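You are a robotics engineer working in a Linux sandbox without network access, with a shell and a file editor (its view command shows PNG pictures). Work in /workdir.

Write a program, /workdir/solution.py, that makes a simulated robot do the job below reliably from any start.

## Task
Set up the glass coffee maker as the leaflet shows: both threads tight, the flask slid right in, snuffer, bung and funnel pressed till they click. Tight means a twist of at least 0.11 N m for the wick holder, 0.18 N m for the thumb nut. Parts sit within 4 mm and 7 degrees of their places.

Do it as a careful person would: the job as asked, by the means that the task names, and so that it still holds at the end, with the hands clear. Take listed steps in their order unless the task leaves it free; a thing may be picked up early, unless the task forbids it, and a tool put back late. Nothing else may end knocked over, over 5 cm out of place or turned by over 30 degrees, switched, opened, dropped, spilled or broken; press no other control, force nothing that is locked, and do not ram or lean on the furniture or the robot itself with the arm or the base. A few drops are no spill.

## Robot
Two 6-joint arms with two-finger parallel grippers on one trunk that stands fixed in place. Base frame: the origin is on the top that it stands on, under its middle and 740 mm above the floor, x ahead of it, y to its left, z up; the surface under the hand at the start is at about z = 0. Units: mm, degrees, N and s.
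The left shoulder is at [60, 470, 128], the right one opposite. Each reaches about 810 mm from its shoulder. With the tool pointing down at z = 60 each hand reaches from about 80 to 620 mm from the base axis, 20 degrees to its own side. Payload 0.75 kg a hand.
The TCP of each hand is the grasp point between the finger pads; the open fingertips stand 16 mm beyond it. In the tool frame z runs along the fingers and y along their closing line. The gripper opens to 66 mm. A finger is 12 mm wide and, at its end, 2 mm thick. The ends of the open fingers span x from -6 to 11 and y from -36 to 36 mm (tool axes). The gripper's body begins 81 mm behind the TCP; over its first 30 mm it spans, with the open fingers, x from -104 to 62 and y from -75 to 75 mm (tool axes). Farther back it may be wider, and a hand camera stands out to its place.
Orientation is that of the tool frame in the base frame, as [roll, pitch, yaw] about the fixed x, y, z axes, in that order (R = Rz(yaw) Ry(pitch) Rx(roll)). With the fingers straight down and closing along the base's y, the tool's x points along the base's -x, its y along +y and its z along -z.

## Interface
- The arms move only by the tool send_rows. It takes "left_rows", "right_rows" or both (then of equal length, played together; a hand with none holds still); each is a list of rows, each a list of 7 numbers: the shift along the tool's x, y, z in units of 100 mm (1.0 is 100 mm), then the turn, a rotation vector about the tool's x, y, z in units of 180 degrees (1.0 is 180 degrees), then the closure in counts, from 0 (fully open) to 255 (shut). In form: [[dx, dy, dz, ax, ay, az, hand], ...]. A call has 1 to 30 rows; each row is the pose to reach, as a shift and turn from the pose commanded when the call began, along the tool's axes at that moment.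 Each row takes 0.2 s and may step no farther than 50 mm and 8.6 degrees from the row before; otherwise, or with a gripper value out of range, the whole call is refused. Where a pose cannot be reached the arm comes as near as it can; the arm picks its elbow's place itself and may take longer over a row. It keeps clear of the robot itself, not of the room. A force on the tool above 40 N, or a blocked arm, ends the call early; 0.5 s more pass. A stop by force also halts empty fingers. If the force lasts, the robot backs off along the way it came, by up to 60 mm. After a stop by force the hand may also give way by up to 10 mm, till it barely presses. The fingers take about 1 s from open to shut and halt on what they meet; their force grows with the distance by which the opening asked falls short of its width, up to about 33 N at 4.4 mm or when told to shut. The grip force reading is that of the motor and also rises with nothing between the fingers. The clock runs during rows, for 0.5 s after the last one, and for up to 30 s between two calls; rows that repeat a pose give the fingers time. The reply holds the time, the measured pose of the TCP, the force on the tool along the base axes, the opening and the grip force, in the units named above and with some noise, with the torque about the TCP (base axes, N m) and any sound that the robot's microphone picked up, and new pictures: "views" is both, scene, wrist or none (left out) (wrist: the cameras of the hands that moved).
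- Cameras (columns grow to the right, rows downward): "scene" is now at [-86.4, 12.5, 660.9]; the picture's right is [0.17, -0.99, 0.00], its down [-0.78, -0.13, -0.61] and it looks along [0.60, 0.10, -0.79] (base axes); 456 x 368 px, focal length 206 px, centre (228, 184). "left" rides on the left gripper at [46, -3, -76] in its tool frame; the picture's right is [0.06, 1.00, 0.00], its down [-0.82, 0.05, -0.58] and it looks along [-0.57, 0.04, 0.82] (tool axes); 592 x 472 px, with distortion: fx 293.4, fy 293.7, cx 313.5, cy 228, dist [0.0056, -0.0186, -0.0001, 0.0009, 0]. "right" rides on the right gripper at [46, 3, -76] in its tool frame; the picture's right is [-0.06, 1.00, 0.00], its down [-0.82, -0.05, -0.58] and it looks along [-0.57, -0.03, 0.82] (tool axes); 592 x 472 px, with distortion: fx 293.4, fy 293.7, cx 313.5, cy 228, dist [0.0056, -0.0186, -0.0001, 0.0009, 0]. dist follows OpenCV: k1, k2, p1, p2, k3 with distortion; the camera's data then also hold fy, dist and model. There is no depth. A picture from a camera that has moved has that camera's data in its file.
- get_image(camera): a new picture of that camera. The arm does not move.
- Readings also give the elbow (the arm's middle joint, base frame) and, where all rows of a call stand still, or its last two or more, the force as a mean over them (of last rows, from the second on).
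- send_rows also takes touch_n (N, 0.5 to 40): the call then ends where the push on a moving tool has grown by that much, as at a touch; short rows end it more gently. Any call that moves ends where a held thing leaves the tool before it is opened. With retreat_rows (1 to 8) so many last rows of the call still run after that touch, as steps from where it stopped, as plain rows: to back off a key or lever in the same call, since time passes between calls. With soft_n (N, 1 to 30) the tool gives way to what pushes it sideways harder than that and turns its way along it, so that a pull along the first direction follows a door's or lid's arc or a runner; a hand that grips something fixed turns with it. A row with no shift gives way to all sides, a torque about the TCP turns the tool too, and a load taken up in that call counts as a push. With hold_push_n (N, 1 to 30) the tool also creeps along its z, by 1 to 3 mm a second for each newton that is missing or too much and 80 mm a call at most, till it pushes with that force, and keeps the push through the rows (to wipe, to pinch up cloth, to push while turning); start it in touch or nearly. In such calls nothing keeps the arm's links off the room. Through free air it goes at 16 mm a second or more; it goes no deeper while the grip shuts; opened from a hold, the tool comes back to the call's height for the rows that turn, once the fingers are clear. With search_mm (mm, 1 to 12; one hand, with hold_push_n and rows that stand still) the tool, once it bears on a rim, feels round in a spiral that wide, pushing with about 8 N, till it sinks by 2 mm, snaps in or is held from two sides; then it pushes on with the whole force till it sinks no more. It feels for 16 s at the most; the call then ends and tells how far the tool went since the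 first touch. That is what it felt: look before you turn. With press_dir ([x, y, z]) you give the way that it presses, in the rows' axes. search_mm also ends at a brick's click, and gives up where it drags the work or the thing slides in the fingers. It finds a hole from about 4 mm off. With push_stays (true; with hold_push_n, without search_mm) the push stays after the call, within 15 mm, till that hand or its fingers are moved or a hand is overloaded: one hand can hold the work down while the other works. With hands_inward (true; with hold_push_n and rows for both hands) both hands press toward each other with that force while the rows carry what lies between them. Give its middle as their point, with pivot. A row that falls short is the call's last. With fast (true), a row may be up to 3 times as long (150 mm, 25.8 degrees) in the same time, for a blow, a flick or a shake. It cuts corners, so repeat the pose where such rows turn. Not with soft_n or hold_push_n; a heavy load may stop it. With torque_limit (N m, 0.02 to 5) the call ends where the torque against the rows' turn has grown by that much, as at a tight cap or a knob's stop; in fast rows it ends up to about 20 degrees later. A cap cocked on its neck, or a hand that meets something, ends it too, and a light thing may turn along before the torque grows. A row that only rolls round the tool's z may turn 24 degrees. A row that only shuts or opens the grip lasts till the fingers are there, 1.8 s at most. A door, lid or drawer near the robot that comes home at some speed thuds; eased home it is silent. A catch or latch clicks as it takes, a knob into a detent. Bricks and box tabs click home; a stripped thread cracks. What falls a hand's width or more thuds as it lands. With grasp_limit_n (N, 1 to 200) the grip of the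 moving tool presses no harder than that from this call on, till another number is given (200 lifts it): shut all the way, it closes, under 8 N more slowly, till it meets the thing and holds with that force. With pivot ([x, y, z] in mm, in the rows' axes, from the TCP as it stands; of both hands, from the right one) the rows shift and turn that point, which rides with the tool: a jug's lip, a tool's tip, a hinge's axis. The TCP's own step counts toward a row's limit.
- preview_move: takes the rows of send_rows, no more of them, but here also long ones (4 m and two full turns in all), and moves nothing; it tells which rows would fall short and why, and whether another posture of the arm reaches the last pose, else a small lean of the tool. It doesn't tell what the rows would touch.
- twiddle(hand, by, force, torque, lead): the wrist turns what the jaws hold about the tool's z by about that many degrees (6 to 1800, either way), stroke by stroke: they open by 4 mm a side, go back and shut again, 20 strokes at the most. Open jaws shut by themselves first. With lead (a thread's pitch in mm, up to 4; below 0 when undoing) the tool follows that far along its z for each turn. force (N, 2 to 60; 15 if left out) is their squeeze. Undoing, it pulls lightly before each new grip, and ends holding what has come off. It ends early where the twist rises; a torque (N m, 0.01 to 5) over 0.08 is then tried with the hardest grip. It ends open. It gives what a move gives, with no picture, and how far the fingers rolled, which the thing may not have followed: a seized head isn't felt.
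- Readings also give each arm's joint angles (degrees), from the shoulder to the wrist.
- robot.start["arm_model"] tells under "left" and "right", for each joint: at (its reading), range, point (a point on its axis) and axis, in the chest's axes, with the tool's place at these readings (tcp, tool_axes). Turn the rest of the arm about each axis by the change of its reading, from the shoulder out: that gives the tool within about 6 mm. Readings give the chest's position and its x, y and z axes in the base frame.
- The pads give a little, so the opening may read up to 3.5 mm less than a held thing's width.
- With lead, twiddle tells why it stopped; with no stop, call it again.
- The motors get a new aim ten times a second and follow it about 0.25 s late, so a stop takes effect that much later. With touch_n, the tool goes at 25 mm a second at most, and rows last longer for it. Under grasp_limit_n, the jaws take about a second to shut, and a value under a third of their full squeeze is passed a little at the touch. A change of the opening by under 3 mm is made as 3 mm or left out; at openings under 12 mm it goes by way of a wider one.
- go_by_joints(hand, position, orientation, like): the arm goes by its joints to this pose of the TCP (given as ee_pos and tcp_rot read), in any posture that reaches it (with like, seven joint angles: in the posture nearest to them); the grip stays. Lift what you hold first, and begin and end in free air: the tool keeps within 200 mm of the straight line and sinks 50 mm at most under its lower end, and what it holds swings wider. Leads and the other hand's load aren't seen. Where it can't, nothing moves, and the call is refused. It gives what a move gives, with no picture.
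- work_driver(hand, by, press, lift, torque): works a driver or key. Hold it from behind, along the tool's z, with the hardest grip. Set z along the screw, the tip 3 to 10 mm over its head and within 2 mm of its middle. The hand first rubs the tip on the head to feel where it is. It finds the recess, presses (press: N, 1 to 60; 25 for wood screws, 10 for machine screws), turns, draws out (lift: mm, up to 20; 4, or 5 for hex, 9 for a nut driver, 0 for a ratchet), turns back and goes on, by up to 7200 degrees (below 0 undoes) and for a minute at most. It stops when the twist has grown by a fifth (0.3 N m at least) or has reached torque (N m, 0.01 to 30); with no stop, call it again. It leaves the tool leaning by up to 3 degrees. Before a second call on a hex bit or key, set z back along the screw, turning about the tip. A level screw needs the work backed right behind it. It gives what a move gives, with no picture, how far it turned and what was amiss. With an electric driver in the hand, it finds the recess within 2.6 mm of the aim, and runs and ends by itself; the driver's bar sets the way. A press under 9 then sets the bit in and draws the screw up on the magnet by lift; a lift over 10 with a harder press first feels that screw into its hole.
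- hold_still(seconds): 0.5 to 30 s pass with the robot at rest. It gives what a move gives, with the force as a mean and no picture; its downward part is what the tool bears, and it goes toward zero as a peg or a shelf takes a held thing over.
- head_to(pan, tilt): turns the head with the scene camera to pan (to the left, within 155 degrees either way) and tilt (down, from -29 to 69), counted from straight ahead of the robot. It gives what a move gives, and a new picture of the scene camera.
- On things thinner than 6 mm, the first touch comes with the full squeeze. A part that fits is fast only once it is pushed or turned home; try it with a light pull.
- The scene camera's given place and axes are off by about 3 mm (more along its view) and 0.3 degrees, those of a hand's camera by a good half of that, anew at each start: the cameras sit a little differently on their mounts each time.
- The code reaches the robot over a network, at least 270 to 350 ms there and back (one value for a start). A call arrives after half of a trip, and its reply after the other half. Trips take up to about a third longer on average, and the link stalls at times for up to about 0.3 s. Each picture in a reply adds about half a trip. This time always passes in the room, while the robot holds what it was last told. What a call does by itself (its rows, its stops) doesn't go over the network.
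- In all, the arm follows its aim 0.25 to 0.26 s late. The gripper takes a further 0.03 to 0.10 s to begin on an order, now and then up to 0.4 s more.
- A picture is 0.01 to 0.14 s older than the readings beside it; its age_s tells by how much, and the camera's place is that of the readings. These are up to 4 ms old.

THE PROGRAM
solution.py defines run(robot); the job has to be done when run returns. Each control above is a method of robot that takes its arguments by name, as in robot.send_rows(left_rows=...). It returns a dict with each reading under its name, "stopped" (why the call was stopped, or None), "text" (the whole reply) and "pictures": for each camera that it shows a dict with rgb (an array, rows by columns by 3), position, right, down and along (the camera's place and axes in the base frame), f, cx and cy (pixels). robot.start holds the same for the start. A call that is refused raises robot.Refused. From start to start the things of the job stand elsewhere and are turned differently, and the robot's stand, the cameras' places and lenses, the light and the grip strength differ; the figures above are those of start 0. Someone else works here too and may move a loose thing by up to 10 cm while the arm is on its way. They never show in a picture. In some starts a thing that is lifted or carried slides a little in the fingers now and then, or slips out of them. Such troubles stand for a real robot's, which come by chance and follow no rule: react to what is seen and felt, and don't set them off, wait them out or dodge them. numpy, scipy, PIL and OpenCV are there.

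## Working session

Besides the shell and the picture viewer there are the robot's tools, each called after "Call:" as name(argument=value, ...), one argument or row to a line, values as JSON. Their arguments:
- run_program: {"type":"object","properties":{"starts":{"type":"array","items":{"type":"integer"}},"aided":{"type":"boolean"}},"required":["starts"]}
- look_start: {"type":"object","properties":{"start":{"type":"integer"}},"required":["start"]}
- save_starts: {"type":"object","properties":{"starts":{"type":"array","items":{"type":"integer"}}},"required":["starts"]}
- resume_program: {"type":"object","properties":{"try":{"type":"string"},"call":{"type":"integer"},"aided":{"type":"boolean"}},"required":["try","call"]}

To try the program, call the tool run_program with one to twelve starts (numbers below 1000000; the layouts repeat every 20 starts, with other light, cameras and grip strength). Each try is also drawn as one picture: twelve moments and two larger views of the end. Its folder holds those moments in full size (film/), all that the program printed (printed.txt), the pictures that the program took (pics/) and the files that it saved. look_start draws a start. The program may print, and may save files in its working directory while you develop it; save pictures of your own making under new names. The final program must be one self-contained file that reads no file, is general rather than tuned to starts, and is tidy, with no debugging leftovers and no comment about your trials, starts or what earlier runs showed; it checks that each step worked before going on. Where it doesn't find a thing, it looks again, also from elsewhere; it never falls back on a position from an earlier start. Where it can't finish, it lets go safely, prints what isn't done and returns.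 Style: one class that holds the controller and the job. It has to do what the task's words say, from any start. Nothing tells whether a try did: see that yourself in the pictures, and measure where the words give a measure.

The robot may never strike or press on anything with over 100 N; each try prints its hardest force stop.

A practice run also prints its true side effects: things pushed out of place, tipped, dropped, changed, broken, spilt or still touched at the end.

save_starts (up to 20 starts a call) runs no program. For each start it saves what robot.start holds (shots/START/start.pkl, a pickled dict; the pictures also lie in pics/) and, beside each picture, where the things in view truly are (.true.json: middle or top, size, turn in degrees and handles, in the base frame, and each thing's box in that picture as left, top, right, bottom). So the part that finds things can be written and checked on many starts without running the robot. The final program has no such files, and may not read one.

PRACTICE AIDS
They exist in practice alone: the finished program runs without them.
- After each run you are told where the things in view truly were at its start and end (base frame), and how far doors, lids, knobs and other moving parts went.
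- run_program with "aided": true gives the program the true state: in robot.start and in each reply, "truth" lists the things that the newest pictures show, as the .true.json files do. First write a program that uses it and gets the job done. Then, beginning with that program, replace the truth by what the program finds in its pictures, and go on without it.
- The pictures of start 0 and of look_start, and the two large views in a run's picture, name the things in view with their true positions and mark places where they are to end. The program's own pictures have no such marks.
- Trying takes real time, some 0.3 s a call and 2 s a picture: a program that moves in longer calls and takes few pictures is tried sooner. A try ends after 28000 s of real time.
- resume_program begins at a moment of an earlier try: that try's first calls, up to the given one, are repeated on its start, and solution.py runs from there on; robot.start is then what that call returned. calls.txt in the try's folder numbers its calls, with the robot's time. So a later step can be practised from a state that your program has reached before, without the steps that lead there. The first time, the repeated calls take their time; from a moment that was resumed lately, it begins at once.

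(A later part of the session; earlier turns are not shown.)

```bash
cd /workdir && cat src/h_skills.py src/z_run.py
```

```text
    # ------------------------------------------------------------ fitting

    def seat_of(self, name):
        """Where a part belongs on its base, turned about its own axis as it is now."""
        seat = STEPS[name].seat
        if name in THREADS:
            seat = seat @ shift(-UP * THREADS[name].pitch * min(self.turned[name], THREADS[name].run) / 360)
        return seat @ spin(Z, heading_of(inv(seat) @ self.within(STEPS[name].base, name)) * (name != BRACKET))

    def misfit(self, name, offset=np.zeros(3)):
        """How far a part's nose is from its place, in its base's axes, and how far the part leans."""
        actual, wanted = self.within(STEPS[name].base, name), shift(offset) @ self.seat_of(name)
        return moved(actual, nose(name)) - moved(wanted, nose(name)), lean_of(inv(wanted) @ actual)

    def sits(self, name):
        miss, lean = self.misfit(name)
        return abs(miss[2]) < min(STEPS[name].entry / 2, 3) and norm(miss[:2]) < 3 and lean < 4

    def aim(self, hand, name, offset):
        """The tool's pose that brings its part to an offset from the seat."""
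        return self.pose(STEPS[name].base) @ shift(offset) @ self.seat_of(name) @ inv(self.within(hand, name))

    def disturb(self):
        """Allow that the stand and what sits loosely on it have given way."""
        for name in set(self.family(STAND)).intersection(PLAY):
            self.loosen(name, PLAY[name], shift(nose(name)))

    def confirm(self, hand, name):
        """See that a part is still where the hand has come for it."""
        expected = self.pose(name)
        if name not in self.look(hand).seen:
            self.lost.add(name)
            self.loosen(name, (3, 3, 3, 2, 2, 0))
        if not self.known(name) or norm((self.pose(name) - expected)[:3, 3]) > 15:
            raise RuntimeError(f"the {name} is not where it was")

    def check_load(self, hand, name, slip):
        """See how a part lies in the fingers now."""
        self.allow_slip(name, slip)
        if name not in self.look(hand).seen:
            raise RuntimeError(f"the {name} does not show between the fingers")

    def placings(self, hand, name, grasps, **surroundings):
        """For tool poses in a part's frame, where the tool begins its way to the seat and what that way costs."""
        step = STEPS[name]
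        poses = self.pose(step.base) @ shift(approach(name)) @ step.seat @ grasps[:, None]
        poses = np.concatenate([poses, backed(poses[:, -1:], 35)], 1)
        costs = self.trouble(hand, poses, riders=finger_balls(loose_gap(name)), ignore=[name], **surroundings)
        if name == FUNNEL:  # pressed from the side of the fork's mouth, it does not drive the flask out
            costs += 6 - 6 * (inv(self.pose(BRACKET) @ STEPS[FLASK].seat) @ poses[:, -2] @ PAD)[:, 0, 3] / RIM
        return poses[:, 0], costs

    def pick_gap(self, name):
        return wide_gap(name) if self.daring < 6 else loose_gap(name)

    def pickings(self, hand, name, poses, ignore=()):
        """What it costs to bring the open fingers to some poses and to lift a part from there."""
        costs, fingers = np.full(len(poses), np.inf), finger_balls(self.pick_gap(name))
        steep = (poses[:, 2, 2] < -0.45) & (np.abs(poses[:, 2, 1]) < 0.15)
        costs[steep] = self.trouble(hand, backed(poses[steep, None], [0, 25, 70]), riders=fingers, ignore=ignore, partner=[])
        free = costs < np.inf
        costs[free] += self.trouble(hand, lift_of(name) @ poses[free, None], riders=fingers, ignore=[name], partner=[])
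        return costs

    def fittings(self, hand, name, kinds):
        """For each of some kinds' grasps, what it costs to fit the part with it."""
        return np.concatenate([
            np.full(len(poses), drawback + (drawback < np.inf and self.placings(hand, name, poses, partner=[])[1].min()))
            for _, drawback, poses in kinds])

    @contextmanager
    def foreseeing(self, name):
        """For a while, take the parts that come before one to be in their places."""
        now, earlier = (self.parent, self.base), list(STEPS)[:list(STEPS).index(name)]
        self.parent = self.parent | {part: STEPS[part].base for part in earlier}
        self.base = self.base | {part: STEPS[part].seat for part in earlier}
        try:
            yield
        finally:
            self.parent, self.base = now

    def go_over(self, name):
        """Choose the hand and grasp that suit both picking a part and fitting it, or else putting it down; go there."""
        kinds = grasps_of(name, 4 if self.daring else 15)
        tilts = np.concatenate([[kind.tilt] * len(kind.poses) for kind in kinds])
        poses = off_table(self.pose(name) @ np.vstack([kind.poses for kind in kinds]))
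        detours = DETOUR + np.abs(lean_down(name, tilts)) + np.abs(tilts - 20) / 4
        onward = {hand: np.minimum(self.fittings(hand, name, kinds), detours) for hand in HANDS}
        costs = {hand: self.pickings(hand, name, poses) + onward[hand] for hand in HANDS}
        hand = min(HANDS, key=lambda hand: costs[hand].min() + self.daring * self.random.normal())
        self.park(OTHER[hand])
        self.grip(hand, self.pick_gap(name))
        best = self.go_to_best(hand, backed(poses, 70), costs[hand])
        return hand, inv(self.pose(name)) @ poses[best], onward[hand][best] < DETOUR

    def set_down(self, hand, name):
        """Put a held part on a free spot of the table from which it is easy to fit, and let go."""
        grasp = inv(self.within(hand, name))
        square = spin(Z, -np.degrees(np.arctan2(-grasp[0, 1], grasp[1, 1])))
        tilt = chart(np.zeros(3), square @ grasp)[5]
        turns = spin(Z, np.arange(0, 360, 20))
        spots = self.table_points(50)
        spots = spots[(beyond(self.table, spots) < -70) & (norm(spots - self.pose(STAND)[:3, 3]) < 330)]
        poses = shift(spots)[:, None] @ turns @ resting(name, spin(Y, lean_down(name, tilt)) @ square) @ grasp
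        costs = self.trouble(hand, shift(np.outer([50, 8], UP)) @ poses.reshape(-1, 1, 4, 4)).reshape(poses.shape[:2])
        grasps = np.vstack([kind.poses for kind in grasps_of(name)])
        with self.foreseeing(name):
            fittings = {side: self.fittings(side, name, grasps_of(name)) for side in HANDS}
            for spot, row in zip(spots, costs):
                rest = shift(spot) @ turns[row.argmin()] @ resting(name, spin(Y, LEANS[name][0])) @ square
                row += min(DETOUR, *(np.min(self.pickings(side, name, off_table(rest @ grasps[cost < np.inf]), [name])
                                            + cost[cost < np.inf], initial=np.inf) if row.min() < np.inf else 0
                                     for side, cost in fittings.items()))
        poses = poses.reshape(-1, 4, 4)
        self.lower(hand, name, poses[self.go_to_best(hand, shift(50 * UP) @ poses, costs.ravel())])

    def lower(self, hand, name, goal):
        """Lower a held part till it bears, with the tool near a pose; let go and see how it lies."""
        self.glide(hand, shift(12 * UP) @ goal)
        self.feed(hand, shift(-8 * UP) @ goal, -UP, push=3)
        self.press(hand, np.zeros(3))
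        self.lose(name)
        self.grip(hand, wide_gap(name))
        self.glide(hand, backed(self.pose(hand), 70))
        self.look(hand)

    def shut_on(self, hand, name, grasp):
        self.settle(hand, self.pose(name) @ grasp)
        self.grip(hand, 0)
        if not max(0.6 * STEPS[name].width, 1) < self.gap[hand] < STEPS[name].width + 5:
            raise RuntimeError(f"the fingers missed the {name}")

    def pick(self, name):
        """Take a part and lift it; true if the grasp is one to fit it with."""
        self.seek(name)
        hand, grasp, fit = self.go_over(name)
        for close in (False, True):
            if close:
                self.glide(hand, backed(self.pose(name) @ grasp, 22))
            self.confirm(hand, name)
        goal = self.pose(name) @ grasp
        self.feed(hand, goal, unit(goal[:3, 2] - UP), stride=3.5)
        self.shut_on(hand, name, grasp)
        self.attach(name, hand)
        self.base[name] = shift(0, -(self.base[name] @ grasp)[1, 3], 0) @ self.base[name]
        rest, pads = self.pose(name), self.within(name, hand) @ PAD
        self.glide(hand, lift_of(name) @ self.pose(hand))
        self.check_load(hand, name, 1)
        if name not in IN_RACK and self.daring < 9 and (rest @ (self.within(name, hand) @ PAD - pads))[2, 3] > 4:
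            self.lower(hand, name, shift((rest - self.pose(name))[2, 3] * UP) @ self.pose(hand))
            raise RuntimeError(f"the {name} slid in the fingers and has been put back")
        return fit

    def bring_near(self, name):
        """Move a part that the growing coffee maker would put out of reach, while it can still be taken."""
        self.seek(name)
        if self.parent[name] not in HANDS:
            poses = off_table(self.pose(name) @ np.vstack([kind.poses for kind in grasps_of(name)]))
            now = min(self.pickings(hand, name, poses).min() for hand in HANDS)
            with self.foreseeing(name):
                if any(self.pickings(hand, name, poses).min() <= now + 40 for hand in HANDS):
                    return
            self.pick(name)
        self.set_down(self.parent[name], name)

    def fetch(self, name):
        """Bring a part to the start of its approach, putting it down for another grasp if need be; gives the hand."""
        turns = spin(Z, np.arange(0, 360, 360 if name == BRACKET else 10))
        for _ in range(4):
            well_held = self.daring < 9 if self.parent[name] in HANDS else self.pick(name)
            hand = self.parent[name]
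            self.seek(STAND)
            self.park(OTHER[hand])
            poses, costs = self.placings(hand, name, turns @ inv(self.within(hand, name)))
            if well_held and costs.min() < np.inf:
                self.go_to_best(hand, poses, costs)
                return hand
            self.set_down(hand, name)
        raise RuntimeError(f"no grasp suits the {name}")

    def doubt_at_nose(self, name):
        """The level direction in which a part's nose is least sure against its base, as long as the doubt."""
        pose, slope = self.relation(STEPS[name].base, name)
        slope = (self.pose(name)[:3, :3] @ (slope[:3] + np.cross(np.radians(slope[3:]).T, nose(name)).T))[:2]
        values, vectors = np.linalg.eigh(slope @ self.doubt @ slope.T)
        return np.r_[vectors[:, 1], 0] * np.sqrt(values[1])

    def watch(self, hand, name):
        """Let the free hand look from the side at where the other's part goes in; true if it found a place for that."""
        way = approach(name)
        point = moved(self.pose(STEPS[name].base) @ shift(way[-2]) @ STEPS[name].seat, nose(name))
        postures = self.solve(hand, self.aim(hand, name, way))
        self.grip(OTHER[hand], WIDEST)
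        try:
            self.peer(OTHER[hand], point, 150, 20, unit(self.doubt_at_nose(name)), postures)
        except RuntimeError:
            self.park(OTHER[hand])
            return False
        return True

    def line_up(self, hand, name):
        """Bring a held part to the start of its way in; gives the hands whose cameras see it there."""
        gate, onward = approach(name)[1], unit(approach(name)[2] - approach(name)[1])
        cameras, astray = [hand] + [OTHER[hand]] * self.watch(hand, name), True
        for attempt in range(5):
            if astray:
                self.glide(hand, self.aim(hand, name, gate - 8 * onward))
                self.feed(hand, self.aim(hand, name, gate), self.pose(STEPS[name].base)[:3, :3] @ onward,
                          moved(self.within(hand, name), nose(name)))
            self.allow_slip(name, 0.07)
            views = [self.look(camera) for camera in cameras]
            seen = {thing for view in views for thing in view.seen}.difference(views[-1].absent)
            if name not in seen or seen.isdisjoint([STEPS[name].base, STAND]):
                raise RuntimeError(f"the {name} and its place do not show together")
            if attempt == 0 and (name in (BRACKET, FUNNEL) or norm(self.doubt_at_nose(name)) > 0.6 + (name == ROD)):
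                cameras = [hand] + [OTHER[hand]] * self.watch(hand, name)
            astray = norm(self.misfit(name, gate)[0]) > 2.2
            if not astray:
                return cameras
        raise RuntimeError(f"the {name} does not come into line")

    def way_in(self, hand, name):
        """A held part's approach; the rod is let go as low as the fingers reach into the funnel."""
        way = approach(name)
        if name == ROD:
            lower = way[-1] - np.outer(np.arange(2, 18, 2), UP)
            room = self.clearance(hand, self.solve(hand, self.aim(hand, name, lower)), finger_balls(loose_gap(name)))
            way[-1] -= 2 * UP * (room.min(1) > 3).sum()
        return way

    def slide_in(self, hand, name, aside):
        """Move a lined-up part along its way in as far as it goes freely; true if it has entered."""
        step, way = STEPS[name], self.way_in(hand, name)
        for start, end in zip(way[1:], way[2:]):
            short = self.feed(hand, self.aim(hand, name, end + aside), self.pose(step.base)[:3, :3] @ unit(end - start),
                              moved(self.within(hand, name), nose(name)), step.push)
            if short > np.clip(step.entry / 2 + 1.5, 4.5, 12):
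                return False
        return True

    def level_with(self, hand, pose):
        """A pose raised or lowered to the tool's present height."""
        return shift(UP * (self.pose(hand) - pose)[2, 3]) @ pose

    def press_home(self, hand, name):
        """Press a part into its seat, harder and harder till it clicks, while the hand is kept on its line."""
        start, correction = self.pose(hand), 0
        aim = moved(self.pose(FLASK), nose(FLASK)) - (start @ PAD)[:3, 3]  # so that the flask does not tip in the fork
        way = unit(aim) if name == FUNNEL else -UP
        for force in range(4, CLICKING[name] + 1, 2):
            strayed = self.solve(hand, self.level_with(hand, start)) - self.joints[hand]
            correction += 0.7 * strayed
            self.press(hand, force * way, correction=strayed + correction)
            if self.heard.count("snap") - self.heard.count("pop") > list(CLICKING).index(name):
                break  # one that had popped out beneath it has clicked anew as well

    def push_in(self, name):
        """Push the flask back to the end of the fork with shut fingers, if it has crept out."""
        if self.misfit(name)[0][0] < 1:
            return
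        headings, tilts = np.mgrid[100:261:10, 40:71:5].reshape(2, -1)
        touches = STEPS[name].seat @ hand_pose((26, 0, 119), headings, tilts) @ inv(PAD)
        out = shift(self.misfit(name)[0][0] + 12, 0, 0)
        poses = self.pose(BRACKET) @ np.stack([backed(out @ touches, 30), out @ touches, touches], 1)
        costs = {hand: self.trouble(hand, poses, riders=finger_balls(0), ignore=[name], partner=[])
                 + np.abs(headings - 180) / 20 for hand in HANDS}
        hand = min(HANDS, key=lambda hand: costs[hand].min() + self.daring * self.random.normal())
        self.park(OTHER[hand])
        self.grip(hand, 0)
        touch = touches[self.go_to_best(hand, poses[:, 0], costs[hand])]
        self.look(hand)
        for pose in (out @ touch, touch, touch, out @ touch, backed(out @ touch, 30)):
            self.glide(hand, self.pose(BRACKET) @ pose, 3)
        self.disturb()
        self.loosen(name, (out[0, 3] / 2, 0, 0, 0, 0, 0), inv(self.within(BRACKET, name)))
        self.grip(hand, WIDEST)
        if name not in self.look(hand).seen or not self.sits(name):
            raise RuntimeError(f"the {name} does not go right in")
        self.settle_in(name)

    def insert(self, hand, name):
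        """Fit a held part into its seat; gives the hands whose cameras see it there.

        Where it catches, it is drawn back, looked at from another side and tried a little off the mark.
        """
        for attempt in range(6):
            cameras = self.line_up(hand, name)
            entered = self.slide_in(hand, name, moved(spin(Z, 137 * attempt), (1.4 * (attempt > 1), 0, 0)))
            if entered and name in CLICKING:
                self.press_home(hand, name)
            self.press(hand, np.zeros(3))
            self.disturb()
            self.allow_slip(name, 0.5)
            for camera in cameras:
                self.look(camera)
            if entered and (name in (*CLICKING, ROD) or self.sits(name)):
                return cameras
            self.back_out(hand, name)
        raise RuntimeError(f"the {name} does not go in")

    def back_out(self, hand, name):
        """Draw a held part back along its way in."""
        way = approach(name)
        across = np.cross(unit(way[2] - way[1]), np.cross(self.misfit(name, way[1])[0], unit(way[2] - way[1])))
        self.glide(hand, self.aim(hand, name, way[1] + across + 8 * unit(way[1] - way[2])), 4)

    def install(self, name):
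        """Put a part in its place and see that it stays there."""
        self.seek(name)
        miss = self.misfit(name)[0]
        if name == FLASK and self.parent[name] not in HANDS and abs(miss[2]) < 5 and norm(miss) < 25:
            self.attach(name, BRACKET)  # it hangs in the fork already, from where it is pushed in
            return
        hand = self.fetch(name)
        self.check_load(hand, name, 0.5)
        since = len(self.heard)
        cameras = self.insert(hand, name)
        self.attach(name, STEPS[name].base)
        if name == ROD:  # it drops the last bit and the funnel's throat centres it
            self.put(name, FUNNEL, STEPS[name].seat, (0.5, 0.5, 1, 0.5, 0.5, 0))
        self.grip(hand, loose_gap(name))
        self.glide(hand, backed(self.pose(hand), 35))
        self.disturb()
        self.loosen(name, (1, 1, 1.5, 2, 2, name == BRACKET), shift(nose(name)))
        seen = [thing for camera in cameras for thing in self.look(camera).seen]
        clicked = self.heard.rfind("snap", since) > self.heard.rfind("pop")
        if not (clicked if name in CLICKING else name in seen and self.sits(name)):
            raise RuntimeError(f"the {name} is not home")
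        self.settle_in(name)
        self.park(OTHER[hand])

    def settle_in(self, name):
        doubts = np.add(PLAY.get(name, 0), (0.4, 0.4, 0.3, 0.5, 1.5, 1) if name == BRACKET else (0.4, 0.4, 0.3, 0.5, 0.5, FREE))
        self.pin(name, STEPS[name].base, self.seat_of(name), doubts)

    # ----------------------------------------------------------- screwing

    def widest_stroke(self, name):
        """The hand that can turn a part farthest in one go, and its poses in the part's frame along that stroke."""
        strokes = []
        for hand in HANDS:
            azimuth = chart(self.shoulder[hand], self.pose(name))[0] - heading_of(self.pose(name))
            handicap = self.footholds(OTHER[hand], [])[1].min() / 5 if name == NUT else 0
            for tilt in range(-20, 41, 5):
                grasps = shift(THREADS[name].rise * UP) @ grasp_of(name, azimuth + np.arange(175, -180, -5), tilt)
                joints = self.solve(hand, self.pose(name) @ grasps)
                room = self.clearance(hand, joints, finger_balls(loose_gap(name)), [name], [])
                fine = (joint_room(joints) > 4) & (room.min(1) > 2) & (room[:, :HAND_END].min(1) > 8)
                fine[1:] &= np.abs(np.diff(joints, axis=0)).max(1) < 12
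                for first, end in np.flatnonzero(np.diff(np.r_[0, fine, 0])).reshape(-1, 2):
                    spare = max(end - first - 45, 0) // 2
                    worth = end - first - 2 * spare - abs(tilt) - handicap + self.daring * self.random.normal()
                    strokes += [(worth, hand, grasps[first + spare:end - spare])] * int(end - first > 6)
        if not strokes:
            raise RuntimeError(f"neither hand has room to turn the {name}")
        return max(strokes, key=lambda stroke: stroke[0])[1:]

    def footholds(self, hand, partner):
        """Poses in the stand's frame in which shut fingers touch its foot, and their costs."""
        places, headings, tilts = np.mgrid[-90:91:30, -180:180:20, 10:51:10].reshape(3, -1)
        tips = moved(spin(Z, places), (45, 0, 14)) + np.outer(6 * np.sin(np.radians(tilts)), UP)
        touches = hand_pose(tips, headings, tilts) @ inv(PAD)
        poses = self.pose(STAND) @ shift(np.outer([40, 8], UP)) @ touches[:, None]
        costs = self.trouble(hand, poses, riders=finger_balls(0), partner=partner)
        return touches, costs + np.abs(places) / 30 + np.abs(tilts - 30) / 10

    def hold_stand(self, hand, partner):
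        """Press the stand's foot onto the table."""
        self.grip(hand, 0)
        touches, costs = self.footholds(hand, partner)
        touch = touches[self.go_to_best(hand, self.pose(STAND) @ shift(40 * UP) @ touches, costs)]
        self.look(hand)
        self.glide(hand, self.pose(STAND) @ touch, 4)
        for force in (5, 10, 12):
            self.press(hand, -force * UP, 2 * PAD[:3, 3])

    def twist(self, hand):
        """The torque about the upright that the tool's roll joint feels."""
        axis = self.read_tool[hand][:3, 2]
        return axis @ self.reply[hand + "_torque"] / axis[2]

    def swing(self, hand, name, tool, start, end, push=0, **options):
        """Turn the tool clockwise about a part's axis, between two angles from a pose; true if it got there."""
        angles = np.r_[np.linspace(start, end, int(abs(end - start) / 7) + 2), end]
        centre = shift(self.pose(name)[:3, 3])
        path = self.solve(hand, centre @ spin(Z, -angles) @ inv(centre) @ tool)
        return self.send(hand, self.orders_for(hand, path) + self.bearing(hand, path[1:], -push * UP), **options)

    def turn_wick(self, hand, grasps, idle):
        """One stroke with the gripped wick holder; the burner turns along at a twist that grows with the push.

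        Under a hard push the fingers slide down toward the burner, so that is kept for short strokes at the end.
        """
        thread, tool, span = THREADS[WICK], self.pose(hand), 5 * (len(grasps) - 1)
        seated = self.turned[WICK] > thread.run
        push = self.random.uniform(13, 18) if seated else thread.push
        span = min(span, max(thread.run + 30 - self.turned[WICK], 30))
        self.press(hand, -thread.push * UP)
        self.swing(hand, WICK, tool, 0, span, push)
        self.turned[WICK] += span
        if seated and (self.within(WICK, hand) - grasps[0])[2, 3] > -5:
            self.tightness[WICK] += (self.twist(hand) - idle - self.tightness[WICK]) / 2

    def turn_nut(self, hand, grasps, idle):
        """One stroke with the gripped nut, step by step once it nears its seat, so that it is not stripped."""
        thread, tool, span, angle = THREADS[NUT], self.pose(hand), 5 * (len(grasps) - 1), 0
        self.press(hand, -thread.push * UP)
        while angle < span and self.tightness[NUT] < thread.twist:
            free, twist = thread.run - 120 - self.turned[NUT], self.tightness[NUT]
            step = min(span - angle, max(free, 0.6 * (thread.twist - twist) / NUT_STIFFNESS, 3))
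            guard = {"torque_limit": 0.1} if step > 20 else {}
            if not self.swing(hand, NUT, self.level_with(hand, tool), angle, angle + step, thread.push, **guard):
                self.turned[NUT] = max(self.turned[NUT] + 10, thread.run - 120)
                return
            angle += step
            self.turned[NUT] += step
            expected = twist + NUT_STIFFNESS * step * (twist > 0.08 and not guard)
            felt = self.twist(hand) - idle
            self.tightness[NUT] = min((expected + felt) / 2, felt + 0.03)

    def screw(self, name):
        """Turn a part down its thread, stroke by stroke, till it is tight."""
        self.seek(name)
        if self.parent[name] != STEPS[name].base:
            self.turned[name] = self.tightness[name] = 0
            self.install(name)
        hand, grasps = self.widest_stroke(name)
        stroke, gap = {WICK: self.turn_wick, NUT: self.turn_nut}[name], loose_gap(name)
        self.park(OTHER[hand])
        if name == NUT:  # the post stands at the stand's edge, where a push on the nut would not keep the stand still
            self.hold_stand(OTHER[hand], [self.joints[hand], *self.solve(hand, self.pose(name) @ grasps[::6])])
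        self.grip(hand, gap)
        middle = len(grasps) // 2
        self.go_to_best(hand, backed(self.pose(name) @ grasps[[middle]], 35), np.zeros(1))
        self.confirm(hand, name)
        self.glide(hand, self.pose(name) @ grasps[middle], 5)
        tool, idle = self.pose(hand), []
        for angle in range(0, 15, 3):
            self.swing(hand, name, tool, angle, angle + 3)
            idle.append(self.twist(hand))
        limit = max(self.turned[name], THREADS[name].run) + 540
        while self.tightness[name] < THREADS[name].twist:
            if self.turned[name] > limit:
                raise RuntimeError(f"the {name} does not get tight")
            turned = (heading_of(self.pose(name) @ grasps[0]) - heading_of(self.pose(hand)) + 30) % 360 - 30
            self.swing(hand, name, self.pose(name) @ grasps[0], turned, 0)
            self.press(hand, np.zeros(3))
            self.resync(hand)
            self.look(hand)
            self.shut_on(hand, name, grasps[0])
            stroke(hand, grasps, np.mean(idle))
            self.press(hand, np.zeros(3))
            self.grip(hand, gap)
            self.disturb()
            self.base[name][2, 3] = self.seat_of(name)[2, 3]
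        self.glide(hand, backed(self.pose(hand), 35))
        self.loosen(name, (0.5, 0.5, 2, 1, 1, 0))
        if name == NUT:  # it has drawn the bracket level
            self.loosen(BRACKET, (0, 0, 0.3, 1, 2, 1.5))
        self.look(hand)
        if not self.sits(name):
            raise RuntimeError(f"the {name} is not screwed down")
        self.settle_in(name)

    # ------------------------------------------------------------ the job

    def withdraw(self):
        """Let go of whatever is not being carried, and back away from what is close."""
        for hand in HANDS:
            name = self.held(hand)
            if self.clearance(hand, self.joints[hand][None]).min() > 8:
                continue
            self.press(hand, np.zeros(3))
            if not name:
                self.grip(hand, max(self.opening[hand], self.gap[hand] + 15))
                self.glide(hand, backed(self.pose(hand), 35))
            elif norm(self.misfit(name)[0][:2]) < 8 + norm(approach(name)[1, :2]):
                self.back_out(hand, name)

    def retire(self, hand):
        """Leave a hand empty and out of the way."""
        if self.held(hand):
            self.set_down(hand, self.held(hand))
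        self.park(hand)

    def persist(self, action, subject):
        """Try a step till it works, each time more freely; false if it never does."""
        for daring in (0, 3, 3, 6, 9, 3, 6, 9, 12, 6, 15, 20):
            self.daring = daring
            try:
                action(subject)
                return True
            except self.mishaps as mishap:
                print(f"{action.__name__} ({subject}): {mishap}")
                if subject in LEANS and self.parent[subject] is None and (subject in self.tumbled or daring >= 6):
                    self.lost.add(subject)
            finally:
                with suppress(*self.mishaps):
                    self.withdraw()
        return False

    def work(self):
        """Go through the leaflet's steps in their order, as far as they succeed."""
        steps = [(self.survey, "scene"), (self.calibrate, STAND), (self.seek, RACK), (self.seek, FLASK)]
        for name in STEPS:
            steps += [(self.bring_near, later) for later in (NUT, BUNG, LID) if name == BRACKET]
            steps += [(self.install, name)] + [(self.screw, name)] * (name in THREADS)
            steps += [(self.push_in, FLASK)] * (name in (FLASK, BUNG, FUNNEL, ROD, LID))
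        while steps and self.persist(*steps[0]):
            del steps[0]
        steps += [(self.retire, hand) for hand in HANDS if not self.persist(self.retire, hand)]
        undone = dict.fromkeys(f"{action.__name__} ({subject})" for action, subject in steps)
        print("Not done: " + ", ".join(undone) if undone else "The coffee maker is set up.")


def run(robot):
    CoffeeMakerJob(robot).work()
```

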